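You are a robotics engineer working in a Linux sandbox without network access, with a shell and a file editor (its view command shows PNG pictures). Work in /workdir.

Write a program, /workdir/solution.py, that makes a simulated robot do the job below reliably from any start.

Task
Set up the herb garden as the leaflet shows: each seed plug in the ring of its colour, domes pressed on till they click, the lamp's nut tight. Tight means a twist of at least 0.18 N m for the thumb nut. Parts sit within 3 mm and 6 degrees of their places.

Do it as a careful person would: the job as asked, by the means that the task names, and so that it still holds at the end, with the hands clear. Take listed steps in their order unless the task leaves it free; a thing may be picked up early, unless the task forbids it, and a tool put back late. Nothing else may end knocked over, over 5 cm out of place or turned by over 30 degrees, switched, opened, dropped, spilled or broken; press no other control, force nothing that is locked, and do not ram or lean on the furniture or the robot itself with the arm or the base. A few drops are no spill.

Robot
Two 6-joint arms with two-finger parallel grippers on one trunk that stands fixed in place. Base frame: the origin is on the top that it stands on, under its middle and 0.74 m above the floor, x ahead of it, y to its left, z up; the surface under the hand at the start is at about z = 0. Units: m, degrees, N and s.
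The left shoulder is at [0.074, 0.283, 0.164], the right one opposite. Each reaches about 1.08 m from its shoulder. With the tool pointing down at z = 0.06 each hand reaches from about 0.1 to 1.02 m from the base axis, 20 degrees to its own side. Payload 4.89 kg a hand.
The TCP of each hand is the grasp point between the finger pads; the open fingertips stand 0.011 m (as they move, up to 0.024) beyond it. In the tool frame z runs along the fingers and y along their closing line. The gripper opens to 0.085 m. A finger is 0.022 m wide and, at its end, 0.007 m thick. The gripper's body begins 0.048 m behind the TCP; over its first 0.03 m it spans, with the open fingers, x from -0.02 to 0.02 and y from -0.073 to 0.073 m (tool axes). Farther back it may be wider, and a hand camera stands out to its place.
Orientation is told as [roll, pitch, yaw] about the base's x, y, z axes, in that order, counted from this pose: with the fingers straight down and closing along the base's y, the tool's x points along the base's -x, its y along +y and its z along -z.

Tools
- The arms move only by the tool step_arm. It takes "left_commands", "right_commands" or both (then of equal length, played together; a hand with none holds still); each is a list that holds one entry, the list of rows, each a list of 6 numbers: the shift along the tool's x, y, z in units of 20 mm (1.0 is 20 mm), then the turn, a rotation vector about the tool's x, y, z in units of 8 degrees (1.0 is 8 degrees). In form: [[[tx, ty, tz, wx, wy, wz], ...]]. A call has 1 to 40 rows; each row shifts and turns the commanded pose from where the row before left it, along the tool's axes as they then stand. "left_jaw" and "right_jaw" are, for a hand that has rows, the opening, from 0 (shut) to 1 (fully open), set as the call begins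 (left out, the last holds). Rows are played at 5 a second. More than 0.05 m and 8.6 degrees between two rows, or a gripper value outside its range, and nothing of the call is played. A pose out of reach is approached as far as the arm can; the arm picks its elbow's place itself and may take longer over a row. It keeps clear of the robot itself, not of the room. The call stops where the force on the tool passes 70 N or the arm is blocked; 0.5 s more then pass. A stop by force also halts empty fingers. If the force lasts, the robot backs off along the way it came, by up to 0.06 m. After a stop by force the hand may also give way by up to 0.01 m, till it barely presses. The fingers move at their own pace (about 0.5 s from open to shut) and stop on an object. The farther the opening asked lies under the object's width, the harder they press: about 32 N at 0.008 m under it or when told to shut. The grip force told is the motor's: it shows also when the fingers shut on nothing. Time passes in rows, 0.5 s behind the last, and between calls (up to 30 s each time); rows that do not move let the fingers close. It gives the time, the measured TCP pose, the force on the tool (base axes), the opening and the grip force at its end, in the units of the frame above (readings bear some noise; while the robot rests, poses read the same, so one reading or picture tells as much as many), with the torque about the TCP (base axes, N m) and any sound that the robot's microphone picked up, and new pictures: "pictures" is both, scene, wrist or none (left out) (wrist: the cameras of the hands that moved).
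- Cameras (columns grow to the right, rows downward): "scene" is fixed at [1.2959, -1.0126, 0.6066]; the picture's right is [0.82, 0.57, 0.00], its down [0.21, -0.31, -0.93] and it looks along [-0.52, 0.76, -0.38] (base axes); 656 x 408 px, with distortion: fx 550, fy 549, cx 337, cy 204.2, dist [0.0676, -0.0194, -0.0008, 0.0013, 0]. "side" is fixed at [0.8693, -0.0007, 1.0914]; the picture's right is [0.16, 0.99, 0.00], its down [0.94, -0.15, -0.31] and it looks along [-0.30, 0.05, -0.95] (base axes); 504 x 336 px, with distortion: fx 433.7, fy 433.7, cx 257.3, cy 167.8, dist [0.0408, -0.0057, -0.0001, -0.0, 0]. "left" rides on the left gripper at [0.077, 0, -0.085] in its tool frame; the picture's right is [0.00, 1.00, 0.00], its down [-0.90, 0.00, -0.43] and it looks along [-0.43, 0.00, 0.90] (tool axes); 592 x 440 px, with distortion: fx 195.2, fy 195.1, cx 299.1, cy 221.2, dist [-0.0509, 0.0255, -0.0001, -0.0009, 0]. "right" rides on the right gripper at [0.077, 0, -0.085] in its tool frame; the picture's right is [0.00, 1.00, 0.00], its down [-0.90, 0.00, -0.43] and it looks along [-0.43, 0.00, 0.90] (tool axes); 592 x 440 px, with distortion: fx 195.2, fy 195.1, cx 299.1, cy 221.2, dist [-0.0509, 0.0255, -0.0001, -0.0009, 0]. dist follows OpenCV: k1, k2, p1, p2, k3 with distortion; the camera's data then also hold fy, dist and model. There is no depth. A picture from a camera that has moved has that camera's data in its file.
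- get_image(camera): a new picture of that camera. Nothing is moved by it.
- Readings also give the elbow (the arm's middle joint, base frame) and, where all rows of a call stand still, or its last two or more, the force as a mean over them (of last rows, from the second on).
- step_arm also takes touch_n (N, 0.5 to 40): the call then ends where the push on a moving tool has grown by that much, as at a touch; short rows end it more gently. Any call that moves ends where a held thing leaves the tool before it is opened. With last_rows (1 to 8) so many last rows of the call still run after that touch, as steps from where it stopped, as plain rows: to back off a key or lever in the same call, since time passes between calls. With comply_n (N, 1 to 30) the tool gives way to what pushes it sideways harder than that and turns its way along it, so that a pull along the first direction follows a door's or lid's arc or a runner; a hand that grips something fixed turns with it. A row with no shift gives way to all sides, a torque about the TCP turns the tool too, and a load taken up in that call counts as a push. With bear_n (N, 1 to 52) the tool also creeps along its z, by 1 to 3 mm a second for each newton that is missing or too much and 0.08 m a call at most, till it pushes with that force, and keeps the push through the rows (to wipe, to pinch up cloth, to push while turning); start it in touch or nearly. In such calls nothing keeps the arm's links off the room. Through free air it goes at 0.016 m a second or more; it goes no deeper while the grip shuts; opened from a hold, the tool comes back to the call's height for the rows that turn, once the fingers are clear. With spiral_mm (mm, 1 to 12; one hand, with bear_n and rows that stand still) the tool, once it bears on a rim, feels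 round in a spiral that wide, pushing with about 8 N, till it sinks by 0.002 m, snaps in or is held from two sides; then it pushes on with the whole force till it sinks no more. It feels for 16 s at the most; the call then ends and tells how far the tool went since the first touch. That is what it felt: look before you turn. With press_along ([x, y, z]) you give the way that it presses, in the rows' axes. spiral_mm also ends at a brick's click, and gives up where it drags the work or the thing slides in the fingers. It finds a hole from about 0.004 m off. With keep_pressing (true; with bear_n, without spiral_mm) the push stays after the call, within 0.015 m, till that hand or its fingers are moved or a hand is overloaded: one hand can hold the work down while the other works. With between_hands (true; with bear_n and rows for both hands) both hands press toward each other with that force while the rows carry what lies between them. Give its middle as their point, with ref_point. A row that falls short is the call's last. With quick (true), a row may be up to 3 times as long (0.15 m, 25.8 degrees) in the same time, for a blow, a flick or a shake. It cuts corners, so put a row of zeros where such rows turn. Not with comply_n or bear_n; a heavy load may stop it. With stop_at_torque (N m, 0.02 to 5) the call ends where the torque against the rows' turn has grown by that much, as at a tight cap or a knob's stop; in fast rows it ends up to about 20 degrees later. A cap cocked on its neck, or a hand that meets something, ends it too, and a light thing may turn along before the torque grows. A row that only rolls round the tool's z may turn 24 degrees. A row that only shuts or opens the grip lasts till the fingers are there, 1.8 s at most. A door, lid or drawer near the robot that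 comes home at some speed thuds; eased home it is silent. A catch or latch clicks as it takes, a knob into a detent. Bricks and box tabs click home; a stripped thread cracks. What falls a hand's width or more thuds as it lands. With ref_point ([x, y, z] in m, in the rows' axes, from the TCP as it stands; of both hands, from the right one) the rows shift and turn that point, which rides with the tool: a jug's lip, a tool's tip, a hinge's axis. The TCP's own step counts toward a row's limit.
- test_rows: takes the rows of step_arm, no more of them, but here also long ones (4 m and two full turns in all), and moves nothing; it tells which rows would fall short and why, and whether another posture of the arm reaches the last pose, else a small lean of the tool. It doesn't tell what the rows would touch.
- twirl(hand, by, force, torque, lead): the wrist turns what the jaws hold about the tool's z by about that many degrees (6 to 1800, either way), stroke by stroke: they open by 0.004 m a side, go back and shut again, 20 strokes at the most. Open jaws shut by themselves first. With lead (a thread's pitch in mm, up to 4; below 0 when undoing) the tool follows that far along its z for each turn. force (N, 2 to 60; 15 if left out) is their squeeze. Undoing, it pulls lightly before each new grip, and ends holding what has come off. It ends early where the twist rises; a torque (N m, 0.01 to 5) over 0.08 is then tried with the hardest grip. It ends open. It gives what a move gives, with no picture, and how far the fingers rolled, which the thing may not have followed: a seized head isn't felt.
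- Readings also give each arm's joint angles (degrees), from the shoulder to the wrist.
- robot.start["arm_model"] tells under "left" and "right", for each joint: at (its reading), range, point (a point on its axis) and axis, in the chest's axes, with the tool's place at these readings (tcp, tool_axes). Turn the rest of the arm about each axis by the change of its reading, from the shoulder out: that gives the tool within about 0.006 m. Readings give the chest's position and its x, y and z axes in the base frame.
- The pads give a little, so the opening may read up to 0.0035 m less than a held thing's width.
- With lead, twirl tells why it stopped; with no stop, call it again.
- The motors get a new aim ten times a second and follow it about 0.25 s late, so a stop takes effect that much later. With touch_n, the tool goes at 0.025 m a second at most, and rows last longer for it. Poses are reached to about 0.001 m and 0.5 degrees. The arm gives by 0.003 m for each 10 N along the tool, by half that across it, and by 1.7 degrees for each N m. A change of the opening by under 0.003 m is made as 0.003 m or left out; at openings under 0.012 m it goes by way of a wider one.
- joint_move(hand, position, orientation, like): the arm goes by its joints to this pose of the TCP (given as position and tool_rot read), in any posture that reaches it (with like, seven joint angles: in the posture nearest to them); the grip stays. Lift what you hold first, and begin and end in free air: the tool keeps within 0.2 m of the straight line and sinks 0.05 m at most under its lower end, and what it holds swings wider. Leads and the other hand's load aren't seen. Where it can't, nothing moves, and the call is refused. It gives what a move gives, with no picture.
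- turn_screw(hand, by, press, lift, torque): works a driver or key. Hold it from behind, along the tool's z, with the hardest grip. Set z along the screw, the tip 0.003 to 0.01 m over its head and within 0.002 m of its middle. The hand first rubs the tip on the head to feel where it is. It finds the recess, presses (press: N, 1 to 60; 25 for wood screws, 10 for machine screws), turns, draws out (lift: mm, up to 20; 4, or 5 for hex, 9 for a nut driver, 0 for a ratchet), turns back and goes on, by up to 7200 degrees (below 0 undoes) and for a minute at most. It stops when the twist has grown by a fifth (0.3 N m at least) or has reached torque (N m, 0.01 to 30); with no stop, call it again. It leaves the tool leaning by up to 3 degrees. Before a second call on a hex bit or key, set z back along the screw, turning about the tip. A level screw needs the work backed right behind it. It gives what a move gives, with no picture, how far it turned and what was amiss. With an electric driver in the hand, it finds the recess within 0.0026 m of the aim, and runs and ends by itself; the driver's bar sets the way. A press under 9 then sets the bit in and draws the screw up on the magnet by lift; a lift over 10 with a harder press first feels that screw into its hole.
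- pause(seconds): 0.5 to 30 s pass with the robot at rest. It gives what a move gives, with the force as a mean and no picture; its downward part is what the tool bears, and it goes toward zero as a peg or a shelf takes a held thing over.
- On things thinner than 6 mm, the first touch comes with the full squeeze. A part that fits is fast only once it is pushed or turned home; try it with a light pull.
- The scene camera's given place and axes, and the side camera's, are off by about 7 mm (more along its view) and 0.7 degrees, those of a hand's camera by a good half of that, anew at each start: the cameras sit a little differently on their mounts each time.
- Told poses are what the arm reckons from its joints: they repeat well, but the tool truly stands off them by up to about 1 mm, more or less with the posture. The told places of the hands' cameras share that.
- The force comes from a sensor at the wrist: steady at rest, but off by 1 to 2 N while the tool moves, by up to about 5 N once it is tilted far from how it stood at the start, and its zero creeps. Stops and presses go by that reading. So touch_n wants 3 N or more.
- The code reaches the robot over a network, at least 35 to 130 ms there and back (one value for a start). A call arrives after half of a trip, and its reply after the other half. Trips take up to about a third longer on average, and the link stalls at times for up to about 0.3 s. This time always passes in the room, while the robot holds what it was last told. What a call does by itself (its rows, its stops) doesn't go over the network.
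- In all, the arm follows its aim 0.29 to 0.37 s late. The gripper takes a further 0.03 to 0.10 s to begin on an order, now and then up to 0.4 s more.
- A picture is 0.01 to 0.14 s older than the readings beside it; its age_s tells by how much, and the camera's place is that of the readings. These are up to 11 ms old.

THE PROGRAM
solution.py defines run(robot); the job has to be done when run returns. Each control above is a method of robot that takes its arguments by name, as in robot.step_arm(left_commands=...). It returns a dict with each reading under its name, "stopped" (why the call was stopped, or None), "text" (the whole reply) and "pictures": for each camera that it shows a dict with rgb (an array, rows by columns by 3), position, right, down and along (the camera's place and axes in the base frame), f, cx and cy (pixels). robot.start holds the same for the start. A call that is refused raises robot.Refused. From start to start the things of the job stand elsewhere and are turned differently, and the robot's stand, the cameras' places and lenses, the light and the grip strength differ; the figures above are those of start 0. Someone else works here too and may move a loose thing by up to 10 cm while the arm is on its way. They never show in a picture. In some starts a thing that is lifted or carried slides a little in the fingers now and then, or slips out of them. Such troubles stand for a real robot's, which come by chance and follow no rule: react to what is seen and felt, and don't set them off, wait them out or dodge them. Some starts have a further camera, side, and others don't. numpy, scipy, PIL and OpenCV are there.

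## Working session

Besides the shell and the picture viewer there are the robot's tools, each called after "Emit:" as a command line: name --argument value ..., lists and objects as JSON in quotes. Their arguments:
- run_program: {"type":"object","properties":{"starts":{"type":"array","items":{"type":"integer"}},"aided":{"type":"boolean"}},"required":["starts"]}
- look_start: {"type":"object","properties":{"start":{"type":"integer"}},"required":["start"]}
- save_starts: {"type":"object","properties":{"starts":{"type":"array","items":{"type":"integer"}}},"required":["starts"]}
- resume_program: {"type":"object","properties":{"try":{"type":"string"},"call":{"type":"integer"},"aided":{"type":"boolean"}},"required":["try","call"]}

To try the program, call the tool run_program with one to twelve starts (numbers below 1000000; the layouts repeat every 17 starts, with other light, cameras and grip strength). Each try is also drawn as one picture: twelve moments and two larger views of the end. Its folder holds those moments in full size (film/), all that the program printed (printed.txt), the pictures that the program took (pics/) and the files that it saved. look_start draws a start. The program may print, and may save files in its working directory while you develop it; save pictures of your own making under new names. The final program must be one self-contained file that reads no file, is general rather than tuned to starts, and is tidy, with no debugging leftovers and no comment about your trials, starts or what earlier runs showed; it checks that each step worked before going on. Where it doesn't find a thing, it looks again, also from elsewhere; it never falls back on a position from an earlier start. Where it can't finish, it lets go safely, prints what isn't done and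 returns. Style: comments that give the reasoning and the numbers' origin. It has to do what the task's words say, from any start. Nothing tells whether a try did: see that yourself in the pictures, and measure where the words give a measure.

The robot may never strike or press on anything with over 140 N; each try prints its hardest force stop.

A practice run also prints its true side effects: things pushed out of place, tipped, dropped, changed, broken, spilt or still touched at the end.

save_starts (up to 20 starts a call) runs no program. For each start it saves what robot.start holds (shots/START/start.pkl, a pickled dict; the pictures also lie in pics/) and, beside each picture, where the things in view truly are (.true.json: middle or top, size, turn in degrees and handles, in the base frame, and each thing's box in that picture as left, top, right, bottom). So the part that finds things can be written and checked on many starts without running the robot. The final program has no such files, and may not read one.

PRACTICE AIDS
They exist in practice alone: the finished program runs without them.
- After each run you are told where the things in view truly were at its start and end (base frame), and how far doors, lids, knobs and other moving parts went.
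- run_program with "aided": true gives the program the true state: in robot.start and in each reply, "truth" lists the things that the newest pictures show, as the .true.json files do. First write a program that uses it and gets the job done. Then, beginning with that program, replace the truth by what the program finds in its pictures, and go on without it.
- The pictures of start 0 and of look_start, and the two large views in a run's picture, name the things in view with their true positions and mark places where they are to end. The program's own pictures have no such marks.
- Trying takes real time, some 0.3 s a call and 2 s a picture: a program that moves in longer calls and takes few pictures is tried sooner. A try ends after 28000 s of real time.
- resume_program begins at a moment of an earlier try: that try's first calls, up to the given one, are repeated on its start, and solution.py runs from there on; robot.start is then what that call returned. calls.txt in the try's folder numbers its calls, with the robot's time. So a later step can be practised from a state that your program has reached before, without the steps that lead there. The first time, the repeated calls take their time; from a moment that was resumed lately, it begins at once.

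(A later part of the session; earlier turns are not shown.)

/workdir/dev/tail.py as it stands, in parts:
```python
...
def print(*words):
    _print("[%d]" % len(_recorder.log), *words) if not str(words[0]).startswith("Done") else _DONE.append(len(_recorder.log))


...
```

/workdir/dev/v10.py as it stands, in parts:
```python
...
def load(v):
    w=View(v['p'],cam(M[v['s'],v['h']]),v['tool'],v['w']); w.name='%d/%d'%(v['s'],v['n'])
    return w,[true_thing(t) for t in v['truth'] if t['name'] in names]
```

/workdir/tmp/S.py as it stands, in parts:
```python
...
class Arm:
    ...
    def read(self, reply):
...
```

```bash
cd /workdir; cat src/5_task.py
```

```text
# -------------------------------------------------------------------- task

# Places for the TCP from which the table before the robot is searched: first the
# two sides of the tank, where the parts are laid out, then all that is in reach.
SPOTS = [(0.52, -0.34), (0.54, -0.45), (0.52, 0.18), (0.54, 0.29),
         (0.45, 0.23), (0.62, 0.25), (0.62, -0.4), (0.45, -0.38)]
MORE_SPOTS = [(x, y) for x in (0.4, 0.55, 0.7) for y in np.arange(-0.6, 0.61, 0.15)]
SURVEY_HEIGHT = 0.24    # a picture then takes in a whole tray, and the nut is 18 pixels wide

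# Where a part lands on a rim, it is tried again this far aside (mm): the fits leave 0.8 mm.
ASIDE = [(0, 0), (0, 0), (0, 1.2), (0, -1.2), (1.2, 0), (-1.2, 0), (0, 2.4), (0, -2.4),
         (1.2, 1.2), (-1.2, -1.2), (-1.2, 1.2), (1.2, -1.2)]

NEEDED_TWIST = 0.18     # N m, from the task
TRIES = 7               # for each part

# The sheet is taken by its faces, 2 cm under the middle of its top edge.
LEAFLET_HOLD = frame(MM * np.array([0, 138, 246])) @ turn(X, -30) @ DOWN


def camera_over(tool):
    """The tool set back so that the camera looks down on the place where the fingers were."""
    if tool[2, 0] < -0.2:       # leaning with the camera lowermost, it can't look straight down
        return tool
    return shifted(tool, -CAMERA_OFFSET * tool[:3, 0] * (1, 1, 0))


class Gardener:
    """Knows where everything is, and does the leaflet's steps."""

    def __init__(self, robot):
        self.robot = robot
        self.right, self.left = Arm(robot, "right"), Arm(robot, "left")
        self.fixed = []     # the leaflet, which is to be kept clear of
        self.loose = []     # the parts that lie about or are in a hand
        self.built = {}     # the tank and what is on it, by the names in STEPS
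        self.laid_out = []          # the parts where they were found, which marks the trays
        self.fallen = set()         # the kinds of which one may have fallen over
        self.leaflet_home = None    # where the leaflet stood, while it is set aside
        self.last_seen = None       # where the part in hand, or the last one, was seen
        self.clearing = None        # where the deck lay, the first part to be lifted
        self.taken_from = {}        # for each kind, the pose from which one was last lifted

    def others(self, *these):
        """All that stands on the table, but for these."""
        return [thing for thing in (*self.fixed, *self.loose, *self.built.values())
                if thing not in (*these, self.right.load, self.left.load)]

    def partner(self, arm):
        return self.left if arm is self.right else self.right

    def arm_for(self, place):
        return self.left if place[1] > 0.02 else self.right

    def room(self, arm, *without):
        return Room(arm, self.partner(arm), self.others(*without))

    # ---- getting about

    def park(self, arm):
        if np.linalg.norm(arm.tool - arm.parking) > 0.05:
            arm.follow(self.room(arm).route(arm.parking, arm.opening))

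    def choose_parking(self):
        """Drawn back, over the garden's height and as far to its own side as the leaflet allows."""
        for arm in (self.right, self.left):
            wanted = pointing_down((0.35, 0, 0.38) + 0.45 * arm.outward)
            arm.parking = self.room(arm).near(wanted, 0.085)

    def travel(self, arm, goal, opening=None):
        self.park(self.partner(arm))
        arm.follow(self.room(arm).route(goal, opening or arm.opening), opening)

    def look_from(self, arm, tool, opening=None):
        """A picture from this pose, or from as near it as is free."""
        self.travel(arm, self.room(arm).near(tool, opening or arm.opening), opening)
        return arm.look()

    # ---- the leaflet

    def find_leaflet(self):
        """It stands between robot and parts, where the upper arms could lean on it."""
        # High and near, the upper arm stands steep. The picture's long side runs toward the robot.
        for arm, y, yaw in ((self.right, -0.18, 90), (self.left, 0.15, -90), (self.right, 0, 90)):
            view = self.look_from(arm, pointing_down((0.4, y, 0.42), yaw))
            for leaflet in search(LEAFLET, view, [], 0)[:1]:
                self.fixed = [Thing(LEAFLET, upright(leaflet.pose, 0))]
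                fit(self.fixed, [view], [], spread(10, 0, 0, 2))
                self.choose_parking()
                return True
        return False

    def better_place_for_leaflet(self):
        """A pose in which it leaves the shoulders more room over the parts, if they need it."""
        leaflet, tank = self.fixed[0], self.built["tank"]
        tools = [min((part.pose @ hold for hold, _ in holds(part)), key=lambda tool: tool[2, 2],
                     default=pointing_down(part.middle)) for part in self.loose]
        tools += [pointing_down((*spot, SURVEY_HEIGHT)) for spot in SPOTS if self.missing()]
        reaches = [(self.arm_for(tool[:3, 3]), tool) for tool in tools]
        reaches += [(arm, pointing_down(carry(tank.pose, MM * np.array([x, 0, 125]))))
                    for x in RINGS.values() for arm in (self.right, self.left)]
        balls = [arm.skeleton(joints) for arm, tool in reaches for up in (0, 0.1)
                 if (joints := arm.solve(shifted(tool, up * Z))) is not None]
        centres, radii = (np.concatenate(column) for column in zip(*balls))
        low = (centres[:, 0] < 0.4) & (centres[:, 2] < 0.4)

        def room_left(thing):
            # Over 4 cm is as good as any, and of such places the nearest is the best.
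            room = (cdist(centres[low], thing.points).min(1) - radii[low]).min()
            return min(room, 0.04) - 0.01 * np.linalg.norm(thing.middle - leaflet.middle)

        # It goes farther forward than it stands only when it is known what lies there.
        farthest = leaflet.points[:, 0].max() if self.missing() else 0.35
        places = [Thing(LEAFLET, frame((x, y, 0)) @ turn(Z, 90))
                  for x in np.arange(0.25, farthest, 0.008) for y in np.arange(-0.08, 0.09, 0.01)]
        # The trays' rims stand up to 35 mm beyond the parts in them.
        taken = self.others(leaflet) + self.laid_out
        best = next((place for place in sorted(places, key=room_left, reverse=True)
                     if all(gap(place, thing, 0.05) > 0.045 for thing in taken)), leaflet)
        return best.pose if room_left(leaflet) < min(0.02, room_left(best) - 0.006) else None

    def carry_leaflet(self, goal):
        """Take the leaflet by its top edge, lift it over the trays' rims and stand it here."""
        arm, leaflet = self.right, self.fixed[0]
        self.fixed.append(Thing(LEAFLET, goal))
        self.choose_parking()
        self.fixed.pop()
        hold, back = leaflet.pose @ LEAFLET_HOLD, frame(-0.075 * Z)
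        self.travel(arm, hold @ back, 0.05)
        try:
            arm.play(line(arm.aim, hold, pace=0.005), touch_n=4)
            if not arm.stopped:
                arm.wait(4, opening=0)
            if not 1.5 * MM < arm.opening < 6 * MM:     # the sheet is 3 mm thick
                raise Mishap("the fingers did not close on the leaflet")
            arm.follow(line(arm.aim, shifted(hold, 0.02 * Z), pace=0.006))
            arm.follow(line(arm.aim, shifted(goal @ LEAFLET_HOLD, 0.02 * Z), pace=0.012))
            arm.lower(0.025)
        finally:
            leaflet.pose = upright(arm.tool @ np.linalg.inv(LEAFLET_HOLD), 0)
            arm.let_go(0.05)
            arm.follow(line(arm.aim, arm.aim @ back))

    def shift_leaflet(self, goal):
        for _ in range(TRIES):
            if self.find_leaflet():
                if abs(self.fixed[0].points - carry(goal, LEAFLET.points)).max() < 0.012:
                    return
                try:
                    self.carry_leaflet(goal)
                except Mishap as trouble:
                    print(f"The leaflet has to be taken again: {trouble}.")
        raise Mishap("the leaflet could not be moved")

    def make_room(self):
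        """Move the leaflet if that helps; tell whether it was moved."""
        if not self.fixed or (place := self.better_place_for_leaflet()) is None:
            return False
        if self.leaflet_home is None:
            self.leaflet_home = self.fixed[0].pose
        self.shift_leaflet(place)
        return True

    # ---- finding things

    def calibrate(self, arm):
        """Find how the camera sits, from four views of the tank, which stands level on the table.

        Half a turn of the wrist tells the camera's place, near and far views
        its tilt, and the shifts along the tank its turn.
        """
        tank, views = self.built["tank"], []
        arm.camera.mount = arm.camera.told
        for yaw, along, height in ((80, 0.05, 0.27), (70, -0.04, 0.13),
                                   (-100, 0.04, 0.13), (-90, -0.05, 0.27)):
            place = carry(tank.pose, (along, 0, height))
            views.append(self.look_from(arm, pointing_down(place, yaw)))
            if fit([tank], views, self.others(tank), spread(15, 0, 0, 3), (12, 7, 4, 2, 2),
                   camera=arm.camera) < 0.45:
                raise Mishap("the tank is not where it was seen")
        # Only the socket tells its back from its front.
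        about = Thing(TANK, tank.pose @ turn(Z, 180))
        if sum(agreement([about], view, []) - agreement([tank], view, []) for view in views) > 0:
            tank.pose = about.pose
            fit([tank], views, self.others(tank), spread(3, 0, 0, 1), camera=arm.camera)

    def find_tank(self):
        for spot in sorted(MORE_SPOTS, key=lambda spot: np.hypot(spot[0] - 0.56, spot[1])):
            try:
                self.built.clear()
                view = self.look_from(self.arm_for(spot), pointing_down((*spot, 0.3), 80))
                for tank in search(TANK, view, self.others(), 0)[:1]:
                    self.built["tank"] = Thing(TANK, upright(tank.pose, 0))
                    self.calibrate(self.right)
                    self.calibrate(self.left)
                    return
            except Mishap as trouble:
                print(f"Looking again: {trouble}.")
        raise Mishap("the tank was not found")

    def missing(self):
        known = collections.Counter(thing.kind for thing in (*self.loose, *self.built.values()))
        return [kind for kind, count in KIT.items() if known[kind] < count]

    def forget_moved(self, view):
        """Strike off the loose parts that this view should show and doesn't; return them."""
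        gone = [thing for thing in self.loose if in_plain_sight(thing, view, self.others(thing))
                and fit([replace(thing)], [view], self.others(thing), spread(3, 2, 1, 3)) < 0.45]
        self.loose = [thing for thing in self.loose if thing not in gone]
        return gone

    def take_stock(self, views):
        """Add the missing parts that the last view shows and an earlier one bears out."""
        self.forget_moved(views[-1])
        for kind in self.missing() if len(views) > 1 else ():
            others, borne_out = self.others(), []
            for thing in search(kind, views[-1], others, TRAY, kind in self.fallen):
                earlier = [view for view in views[:-1] if in_plain_sight(thing, view, others)]
                if earlier:
                    latest = [*earlier[-2:], views[-1]]
                    if kind in self.fallen & {DECK, POST}:
                        fit_propped(thing, latest, others)
                    thing.sure = fit([thing], latest, others, spread(5, 5, 1, 3))
                    # Parts mostly lie as they were laid out, which decides where looks don't.
                    usual = abs(thing.tilt - kind.rests[0][1]) < 20
                    borne_out += [(thing.sure + 0.12 * usual, thing)] if thing.sure > 0.6 else []
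            for _, thing in sorted(borne_out, key=lambda pair: -pair[0]):
                # Where two things claim one place, the one that is clearly better borne out stays.
                # The tank, though, is hollow.
                rivals = [other for other in self.others() if gap(thing, other) < -4 * MM
                          and (kind, other.kind) != (DECK, TANK)]
                if kind in self.missing() and all(rival in self.loose and rival.kind is not kind
                                                  and rival.sure < thing.sure - 0.1
                                                  for rival in rivals):
                    self.loose = [other for other in self.loose if other not in rivals] + [thing]

    def survey(self, spots, done):
        """Look down from one spot after another till done() holds."""
        views = []
        for spot in spots:
            if done():
                return
            try:
                tool = pointing_down((*spot, SURVEY_HEIGHT))
                views.append(self.look_from(self.arm_for(spot), tool, 0.085))
                self.take_stock(views)
            except Mishap as trouble:
                print(f"Looking from elsewhere: {trouble}.")

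    def look_around(self, place):
        """Search for what is missing round this place: things are moved by 10 cm at most."""
        self.fallen.update(self.missing())
        spots = [place[:2] + (0.04 + x, y) for x, y in ((0, -0.04), (0, 0.04), (-0.08, 0.1),
                                                        (-0.08, -0.1), (0.08, -0.1), (0.08, 0.1))]
        self.survey(spots, lambda: not self.missing())

    def find(self, kind):
        """The loose parts of this kind; the whole table is searched if none is known."""
        def known():
            return [thing for thing in self.loose if thing.kind is kind]

        near = self.right.tool[:2, 3] if self.last_seen is None else self.last_seen[:2]
        if not known():
            self.fallen.add(kind)
        self.survey(sorted(MORE_SPOTS, key=lambda spot: np.linalg.norm(spot - near)), known)
        if not known():
            raise Mishap(f"no {kind.name} was found")
        return known()

    def follow_garden(self, view):
        """Fit the tank, with all that is on it, to this view; False if it isn't there."""
        garden = list(self.built.values())
        trial = [replace(thing) for thing in garden]
        if fit(trial, [view], self.others(*garden), spread(3, 0, 0, 1)) < 0.4:
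            return False
        for thing, fitted in zip(garden, trial):
            thing.pose = fitted.pose
        return True

    def find_garden(self, arm):
        """Find the tank again from above, within 12 cm and 30 degrees; tell if it was moved."""
        garden = list(self.built.values())
        middle, others = garden[0].middle, self.others(*garden)
        turns = [frame(middle) @ turn(Z, spin) @ frame(-middle) for spin in range(-30, 31, 6)]
        for looker, yaw in itertools.product((arm, self.partner(arm)), (0, 80, -80)):
            view = self.look_from(looker, camera_over(pointing_down((*middle[:2], 0.3), yaw)))
            guesses = [[Thing(thing.kind, motion @ thing.pose) for thing in garden]
< truncated lines 290-392 >
...t_to(grasp, part):
                    self.take(part, grasp)
                    _, spin = room.best_seat(kind, grasp.hold, way.pose, grasp.width + SPARE,
                                             grasp.arm.tool)
                    self.put_down(grasp.arm, way.pose @ turn(Z, spin))
                    return True
        return False

    def clear_round(self, part, seat):
        """Set aside the nearest neighbour that may leave the fingers no room; tell if it was done.

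        The neighbour's own seat may not be there yet, so the air over this one stands in.
        """
        gaps = {other: gap(part, other) for other in self.loose
                if other is not part and self.clearing is not None and not self.on_bare_tray(other)}
        return any(self.set_aside(other, shifted(seat, 0.1 * Z))
                   for other in sorted(gaps, key=gaps.get) if gaps[other] < 0.02)

    def put_down(self, arm, pose):
        tool = pose @ np.linalg.inv(arm.grasp)
        self.travel(arm, self.room(arm).near(tool, arm.opening))
        arm.follow(line(arm.aim, shifted(tool, 0.015 * Z)))
        arm.lower(0.025)
        arm.let_go(arm.opening + SPARE)

    def take(self, part, grasp):
        """Measure the part from close by and shut the fingers on it."""
        kind, arm, opening, views = part.kind, grasp.arm, grasp.width + SPARE, []
        self.last_seen = part.middle
        part.missed += (grasp.hold,)    # till it is in the fingers

        def over(clearance):
            tool = part.pose @ grasp.hold
            return shifted(tool, (part.top + clearance - hand(tool, opening).foot) * Z)

        # One picture from over the part and one from the last moment, since it may get moved.
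        for close in (False, True):
            if close:
                self.travel(arm, over(8 * MM))
                views.append(arm.look())
            else:
                views.append(self.look_from(arm, camera_over(over(0.06)), opening))
            for moved in self.forget_moved(views[-1]):
                self.look_around(moved.middle)
                raise Mishap(f"the {moved.kind.name} was not where it had been seen")
            if self.measure(part, views) < 0.3:
                self.loose.remove(part)
                self.look_around(part.middle)
                raise Mishap(f"the {kind.name} does not look as it should")

        arm.settle(over(8 * MM))
        height = (part.pose @ grasp.hold)[2, 3]
        arm.lower(arm.aim[2, 3] - height)
        if arm.tool[2, 3] > height + 3 * MM:
            raise Mishap(f"the fingers met something on the way to the {kind.name}")
        arm.wait(4, opening=grasp.width - kind.squeeze * MM)
        if arm.empty:
            raise Mishap(f"the fingers did not close on the {kind.name}")
        # The pads have drawn the part to their middle and turned it flat to them.
        held = relative(arm.tool, part.pose)
        grip = carry(held, grasp.hold[:3, 3])
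        way = held[:3, :3] @ grasp.hold[:3, 1]
        arm.load, arm.grasp = part, twist(np.r_[-grip[1] * Y, np.cross(way, Y)], grip) @ held
        self.taken_from[kind], part.missed = part.pose, ()
        if self.clearing is None:
            self.clearing = part.pose

    def measure_load(self, arm, view, knocked):
        """See how the part sits in the fingers: it may have slid or swung between the pads."""
        part = arm.load
        about = arm.tool @ frame(carry(arm.grasp, MM * np.array(part.kind.grip)))
        doubt = np.r_[MM * np.array([0.5, 0.3, 0.8]), np.radians([0.4, 0.8, 0.4])]

        def trial(slide, swing):
            amounts = np.r_[MM * slide, 0, np.radians(swing), 0]
            guess = Thing(part.kind, twist(amounts, about[:3, 3], about[:3, :3]) @ part.pose)
            sure = fit([guess], [view], self.others(), doubt, (3, 2, 2), about)
            # It takes clear evidence that the part has moved, and the more the farther.
            moved = np.linalg.norm(slide) + abs(swing)
            return sure - 0.08 * bool(moved) - 0.005 * moved, guess.pose

        trials = [trial(0 * Z, 0)]
        if trials[0][0] < 0.85:
            # It slides up or down, as the hand stands now or stood before.
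            down = unit(-arm.tool[2, :3] * (1, 0, 1))
            ways = [down] if angle(down, Z) < 20 else [down, Z]
            slides = [0 * Z] + [far * way for far in (-9, -6, -3, 3, 6, 9) for way in ways]
            # A round part's weight acts through the pads, so only a knock makes it swing.
            swings = range(-12, 13, 2) if knocked or not part.kind.round else (0,)
            trials += [trial(slide, swing) for slide in slides for swing in swings]
        part.pose = view.load.pose = max(trials, key=lambda pair: pair[0])[1]
        arm.grasp = relative(arm.tool, part.pose)

    def place(self, arm, support, offset):
        """Set the held part into its seat and return that; the part stays in the fingers."""
        part, kind = arm.load, arm.load.kind
        asides, views, confirmed = list(ASIDE), [], False

        def over(clearance, aside=(0, 0)):
            place = frame(MM * np.array([*aside, kind.entry + clearance]))
            return seat @ place @ turn(Z, spin) @ np.linalg.inv(arm.grasp)

        def height():
            return (part.pose[2, 3] - seat[2, 3]) / MM

        for _ in range(2 * len(ASIDE) + 8):
            # As in picking, one picture is from over the seat and one from the last moment.
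            if views:
                self.travel(arm, over(6))
                views.append(arm.look())
            else:
                seat = self.seat(kind, support, offset)
                cost, spin = self.room(arm).best_seat(kind, np.linalg.inv(arm.grasp), seat,
                                                      arm.opening + SPARE, arm.tool)
                if np.isinf(cost):
                    raise Mishap(f"the {kind.name} can't be set as it is held")
                views = [self.look_from(arm, camera_over(over(25)))]
            self.measure_load(arm, views[-1], knocked=len(asides) < len(ASIDE))
            if not self.follow_garden(views[-1]) and not confirmed:
                confirmed, views = not self.find_garden(arm), []
                continue
            seat = self.seat(kind, support, offset, views)
            if len(views) == 1:
                continue
            arm.settle(over(6, asides.pop(0)))
            lowest = over(-kind.entry - 5)[2, 3]
            if kind.slides:     # fingertips that bear on a narrow rim can jam on it as they open
                lowest = support.top + 2.5 * MM + arm.tips_below
            # 6 N stays under the 7 N that move the tank, and is enough to slip off a bevel.
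            borne = arm.sink(lowest, 6)
            # Once it is well inside a socket, it is only friction that holds it up.
            if borne and kind.socket and kind.play < height() < kind.entry - 8:
                borne = arm.sink(lowest, 15)
            if (borne or kind.slides) and height() < kind.play:
                return seat @ turn(Z, spin)
            if not arm.draw_out(over(6)[2, 3]):
                # Pulling harder would lift the garden. A post straightens once it is let go.
                if kind.socket:
                    arm.let_go(arm.opening + SPARE)
                    self.touch_top(arm, part)
                    arm.press(25)
                    arm.rise(0.025)
                return seat @ turn(Z, spin)
            if not asides:
                break
            views = []      # the miss may have nudged the garden
        raise Mishap(f"the {kind.name} does not go in")

    @property
    def clicked(self):
        return self.right.clicked or self.left.clicked

    def click(self, arm):
        """Press harder and harder till the dome clicks, which takes 5 to 45 N."""
        for force in (12, 22, 32, 42, 52):
            if not self.clicked:
                arm.press(force)

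    def touch_top(self, arm, part):
        """Set the shut fingertips on the part's top; return how far that is above its place."""
        tool = pointing_down((*part.middle[:2], part.top + fingertip(0)), arm.yaw)
        self.travel(arm, shifted(tool, 0.025 * Z))
        arm.wait(4, opening=0)
        if not arm.sink(tool[2, 3] - 0.01, 3):
            raise Mishap(f"the {part.kind.name} is not to be felt")
        return arm.tool[2, 3] - tool[2, 3]

    def press_dome(self, arm, dome):
        """Press it by its top, should it not have clicked while it was held."""
        if not self.clicked:
            self.touch_top(arm, dome)
            self.click(arm)
        if not self.clicked:
            self.loose.append(dome)     # so that it is lifted and set anew
            raise Mishap("the dome did not click")

    def twirl(self, arm, degrees):
        """Turn the nut on its thread of 1 mm; True once the twist is 40 % over the needed one."""
        arm.read(self.robot.twirl(hand=arm.side, by=degrees, force=15, lead=float(np.sign(degrees)),
                                  torque=1.4 * NEEDED_TWIST))
        return "twist" in (arm.stopped or "")

    def tighten(self, arm, nut):
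        """Run the nut down its six turns, and feel that it is the lamp that stopped it."""
        width = NUT.closings[0][1] * MM
        height = nut.foot + MM * (6 + NUT.grip[2] - NUT.reach) + fingertip(width)
        for attempt in range(3):
            # The hold in which it was set will do, unless that is aslant or the nut has slid.
            grip = pointing_down((*nut.middle[:2], height), arm.yaw)
            off = relative(grip, arm.tool)
            if abs(off[:3, 3]).max() > 3.5 * MM or abs(turn_of(off)).max() > 3:
                arm.let_go(width + SPARE)
                self.travel(arm, shifted(grip, 0.025 * Z))
                arm.lower(0.025)
            if attempt:     # it sits askew on the thread or has not caught
                self.twirl(arm, -360)
                arm.wait(4, opening=0)
                arm.press(6)
            if any(self.twirl(arm, 1800) for _ in range(5)) and self.touch_top(arm, nut) < 3 * MM:
                return
        raise Mishap("the nut did not come tight")

    def sits(self, arm, part, needed):
        """Whether a picture bears out this share of the part's outline in its seat.

        If so, the part gets the measured pose. One that is there scores over 0.7 in a
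        good view; an empty ring, which is as dark and round as a basket, up to 0.6.
        """
        for yaw, back in ((0, False), (0, True), (90, True)):
            tool = pointing_down((*part.middle[:2], part.top + 0.05), arm.yaw + yaw)
            view = self.look_from(arm, camera_over(tool) if back else tool, max(arm.opening, 0.04))
            seen = replace(part)
            sure = fit([seen], [view], self.others(part), spread(1.5, 0, part.kind.wobble, 1),
                       about=part.pose)
            if sure > needed and np.linalg.norm(seen.pose[:3, 3] - part.pose[:3, 3]) < 3.5 * MM:
                part.pose = seen.pose
                return True
        return False

    def free_hands(self):
        """After a mishap: set down what is held where it came from, or look for what fell."""
        for arm in (self.right, self.left):
            part = arm.load
            if part and not arm.empty:
                self.put_down(arm, self.taken_from[part.kind])
            elif part:
                arm.let_go(0.085)
                self.loose.remove(part)
                self.last_seen = part.middle
                self.look_around(part.middle)

    def set_in(self, kind, support, offset):
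        """Take up a part of this kind and leave it in its seat: (arm, part)."""
        arm = self.pick(kind, self.seat(kind, support, offset))
        part = arm.load
        seat = self.place(arm, support, offset)
        if kind is DOME:
            self.click(arm)
        if kind is not NUT:     # which is turned in the same hold
            arm.let_go(arm.opening + SPARE)
        arm.load, part.pose = None, seat
        self.loose.remove(part)
        return arm, part

    def mount(self, name, kind, support, offset):
        """One try at a step. A part that is nowhere else may be in its seat from the try before."""
        arm, part = self.arm_for(support.middle), Thing(kind, self.seat(kind, support, offset))
        if not (kind in self.missing() and self.sits(arm, part, 0.68)):
            arm, part = self.set_in(kind, support, offset)
        self.built[name] = part
        try:
            if kind is NUT:
                self.tighten(arm, part)
            if not self.sits(arm, part, 0.5):       # less will do, as it was felt to go in
                self.find_garden(arm)
                raise Mishap(f"the {name} is not to be seen in its seat")
            if kind is DOME:
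                self.press_dome(arm, part)
        except Mishap:
            del self.built[name]
            raise

    def prepare(self):
        self.find_leaflet()
        self.find_tank()
        self.find_leaflet()     # now with a calibrated camera
        # The leaflet may bar some views at first, or a part may not lie as usual.
        for _ in range(2):
            self.survey(SPOTS, lambda: not self.missing())
            self.fallen.update(self.missing())
            self.laid_out = [replace(part) for part in self.loose]
            self.make_room()

    def build(self):
        self.prepare()
        tries = collections.Counter()
        for step in STEPS:
            while left := [job for job in step if job[0] not in self.built]:
                # A plug that has fallen is easier to take once its neighbours are gone.
                name, kind, support, offset = min(left, key=lambda job: job[1] in self.fallen)
                tries[name] += 1
                if tries[name] > TRIES:
                    raise Mishap(f"the {name} could not be fitted")
                try:
                    self.mount(name, kind, self.built[support], offset)
                    self.right.clicked = self.left.clicked = False
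                    print(f"Done: {name}.")
                except Mishap as trouble:
                    print(f"The {name} has to be tried again: {trouble}.")
                    self.free_hands()

    def put_leaflet_back(self):
        if self.leaflet_home is not None:
            self.shift_leaflet(self.leaflet_home)

    def withdraw(self):
        for arm in (self.right, self.left):
            self.park(arm)


def run(robot):
    gardener = Gardener(robot)
    # However the building ends, the hands let go, and the leaflet is put back.
    for stage in (gardener.build, gardener.free_hands, gardener.put_leaflet_back,
                  gardener.withdraw):
        try:
            stage()
        except Exception as trouble:
            print(f"Gave up: {trouble}.")
    left = [name for step in STEPS for name, *_ in step if name not in gardener.built]
    print(f"Not done: {', '.join(left)}." if left else "The herb garden is set up.")
```

```bash
cd /workdir; python3 - <<'E'
import pickle,sys,json
st,log=pickle.load(open('runs/028_start1052/record.pkl','rb'))
for e in log[::-1]:
    r=e[2]
    if 'truth' in r and r['truth']:
        for t in r['truth']: print(t)
        break
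E
ls shots | head -30; python3 -c "
import json;print(json.dumps(json.load(open('/workdir/shots/0/pics/000_scene.true.json')))[:3000])" 2>/dev/null || ls shots/0 shots/0/pics
```

```text
{'name': 'herb tank', 'centre': [0.521, -0.013, 0.038], 'size': [0.26, 0.133, 0.075], 'yaw': 88.0, 'tilt': 0, 'foot_top_z': [0.0, 0.075]}
{'name': 'planting deck', 'centre': [0.533, -0.013, 0.079], 'size': [0.26, 0.11, 0.021], 'yaw': 88.0, 'tilt': 0, 'foot_top_z': [0.068, 0.089]}
{'name': 'net basket', 'centre': [0.525, -0.092, 0.074], 'size': [0.052, 0.052, 0.059], 'yaw': 131.0, 'tilt': 0, 'foot_top_z': [0.044, 0.103]}
{'name': 'basil seed plug', 'centre': [0.525, -0.092, 0.083], 'size': [0.035, 0.035, 0.07], 'yaw': 39.0, 'tilt': 0, 'foot_top_z': [0.048, 0.118]}
{'name': 'net basket', 'centre': [0.527, -0.013, 0.074], 'size': [0.052, 0.052, 0.059], 'yaw': 146.0, 'tilt': 0, 'foot_top_z': [0.044, 0.103]}
{'name': 'chive seed plug', 'centre': [0.528, -0.013, 0.083], 'size': [0.035, 0.035, 0.07], 'yaw': 56.0, 'tilt': 0, 'foot_top_z': [0.048, 0.118]}
{'name': 'net basket', 'centre': [0.53, 0.067, 0.074], 'size': [0.052, 0.052, 0.059], 'yaw': 121.0, 'tilt': 0, 'foot_top_z': [0.044, 0.103]}
{'name': 'catnip seed plug', 'centre': [0.53, 0.066, 0.083], 'size': [0.035, 0.035, 0.07], 'yaw': 55.0, 'tilt': 0, 'foot_top_z': [0.048, 0.118]}
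{'name': 'lamp post', 'centre': [0.467, -0.012, 0.139], 'size': [0.022, 0.014, 0.227], 'yaw': -92.0, 'tilt': 1, 'foot_top_z': [0.025, 0.252]}
{'name': 'grow lamp', 'centre': [0.499, -0.013, 0.228], 'size': [0.22, 0.093, 0.028], 'yaw': 87.0, 'tilt': 1, 'foot_top_z': [0.213, 0.242]}
{'name': 'clear dome', 'centre': [0.525, -0.092, 0.116], 'size': [0.048, 0.048, 0.036], 'yaw': 134.0, 'tilt': 0, 'foot_top_z': [0.098, 0.134]}
{'name': 'clear dome', 'centre': [0.527, -0.013, 0.116], 'size': [0.048, 0.048, 0.036], 'yaw': 122.0, 'tilt': 0, 'foot_top_z': [0.098, 0.134]}
{'name': 'clear dome', 'centre': [0.53, 0.067, 0.116], 'size': [0.048, 0.048, 0.036], 'yaw': 120.0, 'tilt': 0, 'foot_top_z': [0.098, 0.134]}
{'name': 'thumb nut', 'centre': [0.468, -0.012, 0.246], 'size': [0.029, 0.029, 0.016], 'yaw': 34.0, 'tilt': 1, 'foot_top_z': [0.238, 0.254]}
{'name': 'herb garden leaflet', 'centre': [0.228, -0.105, 0.133], 'size': [0.42, 0.193, 0.265], 'yaw': 96.0, 'tilt': 0, 'foot_top_z': [0.0, 0.265]}
{'name': 'herb garden tray', 'centre': [0.526, -0.326, 0.008], 'size': [0.29, 0.29, 0.016], 'yaw': 94.0, 'tilt': 0, 'foot_top_z': [0.0, 0.016]}
0
1
10
1000
1001
1002
1003
1004
1005
1006
1007
1008
1009
1010
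1011
1012
1013
1014
1015
1016
1017
1018
1019
1020
1021
1022
1023
1024
1025
1026
{"time_s": 0.0, "things": [{"name": "herb tank", "centre": [0.515, -0.074, 0.038], "size": [0.26, 0.133, 0.075], "yaw": 7.0, "tilt": 0, "foot_top_z": [0.0, 0.075], "box": [230, 198, 341, 261]}, {"name": "planting deck", "centre": [0.44, -0.315, 0.016], "size": [0.26, 0.11, 0.021], "yaw": 90.0, "tilt": 0, "foot_top_z": [0.005, 0.026], "box": [128, 238, 244, 299]}, {"name": "net basket", "centre": [0.537, -0.405, 0.035], "size": [0.052, 0.052, 0.059], "yaw": 90.0, "tilt": 0, "foot_top_z": [0.005, 0.064], "box": [175, 269, 203, 305]}, {"name": "basil seed plug", "centre": [0.636, 0.336, 0.04], "size": [0.035, 0.035, 0.07], "yaw": 89.0, "tilt": 0, "foot_top_z": [0.005, 0.075], "box": [404, 174, 417, 200]}, {"name": "net basket", "centre": [0.537, -0.315, 0.035], "size": [0.052, 0.052, 0.059], "yaw": 90.0, "tilt": 0, "foot_top_z": [0.005, 0.064], "box": [210, 253, 236, 286]}, {"name": "chive seed plug", "centre": [0.634, 0.201, 0.04], "size": [0.035, 0.035, 0.07], "yaw": 89.0, "tilt": 0, "foot_top_z": [0.005, 0.075], "box": [379, 188, 393, 216]}, {"name": "net basket", "centre": [0.537, -0.225, 0.035], "size": [0.052, 0.052, 0.059], "yaw": 90.0, "tilt": 0, "foot_top_z": [0.005, 0.064], "box": [240, 238, 264, 268]}, {"name": "catnip seed plug", "centre": [0.635, 0.268, 0.04], "size": [0.035, 0.035, 0.07], "yaw": 89.0, "tilt": 0, "foot_top_z": [0.005, 0.075], "box": [392, 181, 405, 207]}, {"name": "lamp post", "centre": [0.566, 0.303, 0.022], "size": [0.022, 0.014, 0.227], "yaw": 179.0, "tilt": 90, "foot_top_z": [0.015, 0.029], "box": [358, 181, 402, 207]}, {"name": "grow lamp", "centre": [0.465, 0.305, 0.019], "size": [0.22, 0.093, 0.028], "yaw": 89.0, "tilt": 0, "foot_top_z": [0.005, 0.033], "box":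 [337, 173, 386, 200]}, {"name": "clear dome", "centre": [0.613, -0.405, 0.023], "size": [0.048, 0.048, 0.036], "yaw": 90.0, "tilt": 0, "foot_top_z": [0.005, 0.041], "box": [205, 292, 232, 320]}, {"name": "clear dome", "centre": [0.613, -0.315, 0.023], "size": [0.048, 0.048, 0.036], "yaw": 90.0, "tilt": 0, "foot_top_z": [0.005, 0.041], "box": [238, 273, 263, 299]}, {"name": "clear dome", "centre": [0.613, -0.225, 0.023], "size": [0.048, 0.048, 0.036], "yaw": 90.0, "tilt": 0, "foot_top_z": [0.005, 0.041], "box": [268, 257, 291, 281]}, {"name": "thumb nut", "centre": [0.638, 0.401, 0.013], "size": [0.029, 0.029, 0.016], "yaw": 89.0, "tilt": 0, "foot_top_z": [0.005, 0.021], "box": [415, 186, 425, 194]}, {"name": "herb garden tray", "centre": [0.515, -0.315, 0.008], "size": [0.29, 0.29, 0.016], "yaw": 90.0, "tilt": 0, "foot_top_z": [0.0, 0.016], "box": [116, 234, 310, 337]}, {"name": "herb garden tray", "centre": [0.544, 0.303, 0.009], "size": [0.29, 0.29, 0.017], "yaw": 89.0, "tilt": 0, "foot_top_z": [0.0, 0.017], "box": [309, 170, 441, 225]}]}
```

```bash
cd /workdir; cat > dev/endstat.py <<'E'
import pickle,glob,numpy as np
rows=[]
for f in sorted(glob.glob('/workdir/runs/02[0-8]_*/record.pkl')):
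    try:
        p=open(f.replace('record.pkl','printed.txt')).read()
        if 'is set up' not in p: continue
        st,log=pickle.load(open(f,'rb'))
    except Exception as e: continue
    for e in log[::-1]:
        t={x['name']:x for x in e[2].get('truth') or []}
        if all(k in t for k in('herb tank','lamp post','grow lamp','thumb nut','planting deck')):
            if abs(t['thumb nut']['centre'][2]-.246)>.0015: break
            a=np.radians(t['herb tank']['yaw']);R=np.array([[np.cos(a),-np.sin(a)],[np.sin(a),np.cos(a)]])
            loc=lambda k:(np.array(t[k]['centre'][:2])-t['herb tank']['centre'][:2])*1000@R+(0,11.25)
            dy=lambda k:(t[k]['yaw']-t['herb tank']['yaw']+90)%180-90
            rows.append(np.r_[loc('planting deck'),loc('lamp post')-(0,66.3),loc('grow lamp')-(0,35.3),loc('thumb nut')-(0,66.3),t['lamp post']['tilt'],t['grow lamp']['tilt'],dy('lamp post'),dy('grow lamp')])
            print(f.split('/')[-2],np.round(rows[-1],1).tolist())
            break
rows=np.array(rows);np.set_printoptions(suppress=True,precision=2,linewidth=150)
print(len(rows));print(rows.mean(0));print(rows.std(0))
E
python3 dev/endstat.py
```

```text
020_start1000 [-0.3, -0.8, -0.5, -1.3, -0.7, -2.8, -0.4, -2.7, 1.0, 1.0, 0.0, -1.0]
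020_start1001 [-0.6, -0.8, -0.9, -1.0, -0.8, -2.1, -0.9, -2.0, 1.0, 1.0, 0.0, -1.0]
020_start1002 [0.3, -0.9, -0.5, -1.5, -0.0, -2.8, 0.3, -2.6, 1.0, 1.0, 0.0, -1.0]
020_start1003 [0.6, 0.1, 0.5, -1.7, -0.4, -2.8, 0.4, -2.7, 1.0, 1.0, 0.0, -2.0]
020_start1004 [-1.0, -1.4, 0.0, -1.4, -0.2, -2.5, 0.3, -2.4, 1.0, 1.0, 0.0, -1.0]
020_start1007 [-0.4, -0.4, 0.2, -1.2, 0.4, -1.6, -0.2, -2.1, 1.0, 1.0, 0.0, 0.0]
020_start1008 [-0.3, 0.2, -0.4, -0.6, -0.3, -1.8, -0.5, -1.6, 1.0, 1.0, 0.0, -1.0]
020_start17 [0.6, 0.1, 0.6, -0.7, -0.4, -2.8, 0.4, -2.7, 1.0, 1.0, 0.0, -2.0]
020_start23 [-0.1, 0.1, 0.4, -1.4, 0.6, -3.0, 1.3, -1.8, 1.0, 1.0, 0.0, -1.0]
022_start1004 [-0.2, -0.1, -0.2, -0.5, -0.2, -2.5, 0.3, -2.4, 1.0, 1.0, 0.0, -1.0]
022_start1005 [0.7, 1.0, -0.7, -0.7, -1.1, -2.1, -0.2, -1.5, 1.0, 1.0, 0.0, -1.0]
022_start1006 [0.4, -0.7, 0.1, -1.0, -0.8, -2.1, -0.9, -2.0, 1.0, 1.0, 0.0, -1.0]
022_start1009 [0.1, -1.3, 1.3, -1.4, 1.0, -3.0, 0.9, -2.3, 1.0, 1.0, 0.0, -2.0]
022_start1010 [-0.1, -0.2, -0.1, -0.9, 0.0, -2.2, 0.6, -2.2, 1.0, 1.0, 0.0, -1.0]
022_start1011 [-0.5, 0.2, -0.4, -0.5, -0.9, -1.7, -0.5, -1.5, 1.0, 1.0, 0.0, -1.0]
022_start1012 [-0.5, -0.8, 0.7, -0.8, -0.1, -2.5, 0.2, -2.1, 1.0, 1.0, 0.0, -2.0]
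022_start24 [1.0, -0.4, -0.1, -1.2, 0.6, -2.5, 0.6, -2.4, 1.0, 1.0, 0.0, -1.0]
023_start1013 [0.3, 0.1, -0.3, -0.9, -1.6, -1.9, -0.1, -1.9, 1.0, 1.0, 0.0, -2.0]
023_start1015 [0.4, -1.1, 0.3, -0.9, -0.5, -2.5, 0.1, -1.9, 1.0, 1.0, 0.0, -1.0]
023_start1017 [-0.3, 0.6, -1.2, -0.6, -2.9, -2.2, -2.6, -2.1, 1.0, 1.0, 0.0, -1.0]
023_start1018 [0.4, -0.7, 0.1, -1.0, -0.7, -3.1, 0.1, -2.0, 1.0, 1.0, 0.0, -1.0]
023_start1019 [-0.7, -0.8, -0.5, -1.5, -1.0, -2.7, -0.7, -2.4, 1.0, 1.0, 0.0, -1.0]
023_start1020 [0.5, -0.9, 0.5, -1.7, -0.4, -2.8, 0.4, -2.7, 1.0, 1.0, 0.0, -1.0]
024_start1014 [0.1, 0.1, 0.8, -0.9, 0.7, -2.1, 1.3, -2.3, 1.0, 1.0, 0.0, -1.0]
024_start1021 [-0.2, -0.1, 0.0, -1.4, -0.2, -2.5, 0.3, -2.4, 1.0, 1.0, 0.0, -1.0]
024_start1022 [1.3, 0.1, -0.7, -0.7, -1.1, -2.1, -0.2, -1.5, 1.0, 1.0, 0.0, -2.0]
024_start1023 [0.2, -0.7, 0.1, -1.0, -1.4, -2.1, 0.1, -2.0, 1.0, 1.0, 0.0, -2.0]
024_start1025 [0.6, 0.1, -0.4, -0.6, -0.3, -1.8, -0.5, -1.6, 1.0, 1.0, 0.0, 0.0]
024_start1026 [-0.7, -0.8, 1.3, -1.4, 1.0, -3.0, 1.8, -2.8, 1.0, 1.0, 0.0, -1.0]
025_start1027 [0.8, -0.4, 0.9, -1.2, 0.0, -2.2, 0.6, -2.2, 1.0, 1.0, 0.0, -1.0]
025_start1029 [-0.3, -0.8, -0.2, -0.8, -1.4, -2.9, -0.7, -2.1, 1.0, 1.0, 0.0, -1.0]
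025_start1030 [0.5, -0.9, -0.3, -0.9, -0.5, -2.7, -0.1, -1.9, 1.0, 1.0, 0.0, -2.0]
025_start1031 [-0.8, 0.5, -0.1, -0.5, 0.7, -2.1, 0.4, -1.8, 1.0, 1.0, 0.0, 0.0]
025_start1032 [0.6, -0.1, 0.3, -0.9, 0.5, -2.7, 1.0, -2.1, 1.0, 1.0, 0.0, -1.0]
026_start1016 [-0.4, -0.1, 0.0, -0.6, -0.9, -2.4, -0.2, -2.0, 1.0, 1.0, 0.0, -1.0]
026_start1024 [0.1, -1.7, 0.2, -1.2, 1.0, -2.9, 0.7, -2.5, 1.0, 1.0, 0.0, 0.0]
026_start1028 [-0.5, 0.2, -0.4, -0.5, 0.1, -1.8, -0.5, -1.5, 1.0, 1.0, 0.0, -1.0]
026_start1035 [0.4, -0.7, -0.9, -1.0, -1.7, -3.1, -0.8, -3.0, 1.0, 1.0, 0.0, -1.0]
026_start1036 [0.3, -0.9, -0.5, -1.5, -0.0, -2.8, 0.3, -2.6, 1.0, 1.0, 0.0, -1.0]
026_start1037 [0.5, -0.9, 0.6, -0.7, 0.7, -2.0, 0.4, -2.7, 1.0, 1.0, 0.0, -1.0]
026_start1038 [-0.0, -1.1, 0.0, -1.4, -0.2, -2.5, 0.3, -2.4, 1.0, 1.0, 0.0, -2.0]
026_start1039 [0.4, -0.4, -0.7, -0.7, -1.1, -2.1, -0.2, -1.5, 1.0, 1.0, 0.0, -1.0]
026_start1041 [-0.0, 0.5, 0.2, -1.2, 0.1, -2.5, -0.2, -2.1, 1.0, 1.0, 0.0, -1.0]
027_start1033 [0.8, -0.4, 1.0, -0.7, -1.1, -1.6, 0.7, -2.0, 1.0, 1.0, 0.0, -2.0]
027_start1034 [0.4, -0.1, -0.5, -1.3, -1.5, -2.2, -1.1, -2.0, 1.0, 1.0, 0.0, -1.0]
027_start1042 [0.6, 0.1, -0.4, -0.6, -0.3, -1.8, -0.5, -1.6, 1.0, 1.0, 0.0, 0.0]
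027_start1043 [-0.5, -0.8, 0.4, -1.4, -0.3, -2.6, -0.0, -2.3, 1.0, 1.0, 0.0, -1.0]
027_start1044 [0.1, 0.8, -0.1, -0.9, 0.0, -2.2, 0.6, -2.2, 1.0, 1.0, 0.0, -1.0]
027_start1045 [-0.7, -0.8, -0.4, -0.5, 0.1, -1.8, -0.5, -1.5, 1.0, 1.0, 0.0, -1.0]
027_start1047 [0.5, -0.9, -0.1, -1.9, -0.5, -2.7, 0.2, -2.9, 1.0, 1.0, 0.0, -2.0]
027_start1048 [-0.3, -0.8, 0.4, -1.8, 1.1, -3.5, 1.3, -2.3, 1.0, 1.0, 0.0, 0.0]
027_start1049 [0.6, -0.1, 0.3, -0.9, 0.5, -2.7, 0.1, -1.9, 1.0, 1.0, 0.0, -1.0]
027_start1050 [-0.4, -0.1, -0.8, -1.2, -0.9, -2.4, -0.2, -2.0, 1.0, 1.0, 0.0, -1.0]
027_start1051 [-1.0, -0.1, -1.2, -0.6, -2.2, -2.9, -1.1, -2.0, 1.0, 1.0, 0.0, -1.0]
028_start1046 [-0.3, -0.8, -0.2, -0.8, -0.5, -2.5, -0.7, -2.1, 1.0, 1.0, 0.0, -1.0]
028_start1048 [-1.2, -0.4, -0.5, -1.4, -0.7, -2.6, -0.1, -2.7, 1.0, 1.0, 0.0, -1.0]
028_start1052 [0.4, -0.7, -0.9, -1.0, -0.8, -2.1, -0.9, -2.0, 1.0, 1.0, 0.0, -1.0]
028_start1053 [0.3, -0.9, 0.4, -1.6, -0.0, -2.8, 0.3, -2.6, 1.0, 1.0, 0.0, 0.0]
028_start1054 [0.6, 0.1, 0.6, -0.7, -0.3, -1.8, 0.4, -2.7, 1.0, 1.0, 0.0, -1.0]
028_start1055 [-0.8, -1.4, 0.1, -1.2, -0.6, -2.5, -0.6, -2.4, 1.0, 1.0, 0.0, -1.0]
028_start1056 [-0.1, 0.4, -0.7, -0.7, -2.0, -2.7, -1.0, -2.1, 1.0, 1.0, 0.0, -1.0]
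028_start1057 [0.0, -0.8, -0.0, -1.0, -0.0, -3.0, -0.0, -3.1, 1.0, 1.0, 0.0, -2.0]
028_start1058 [-0.8, -1.4, 0.2, -1.2, 0.1, -2.5, -0.2, -2.1, 1.0, 1.0, 0.0, 0.0]
028_start1059 [0.5, -0.9, -0.5, -1.6, -0.4, -2.8, -0.6, -2.6, 1.0, 1.0, 0.0, 0.0]
028_start1060 [-1.0, 0.5, -0.0, -0.0, 0.2, -1.7, 0.4, -1.4, 1.0, 1.0, 0.0, -1.0]
65
[ 0.02 -0.41 -0.06 -1.03 -0.38 -2.43 -0.02 -2.18  1.    1.    0.   -1.05]
[0.57 0.59 0.56 0.39 0.79 0.43 0.7  0.41 0.   0.   0.   0.57]
```

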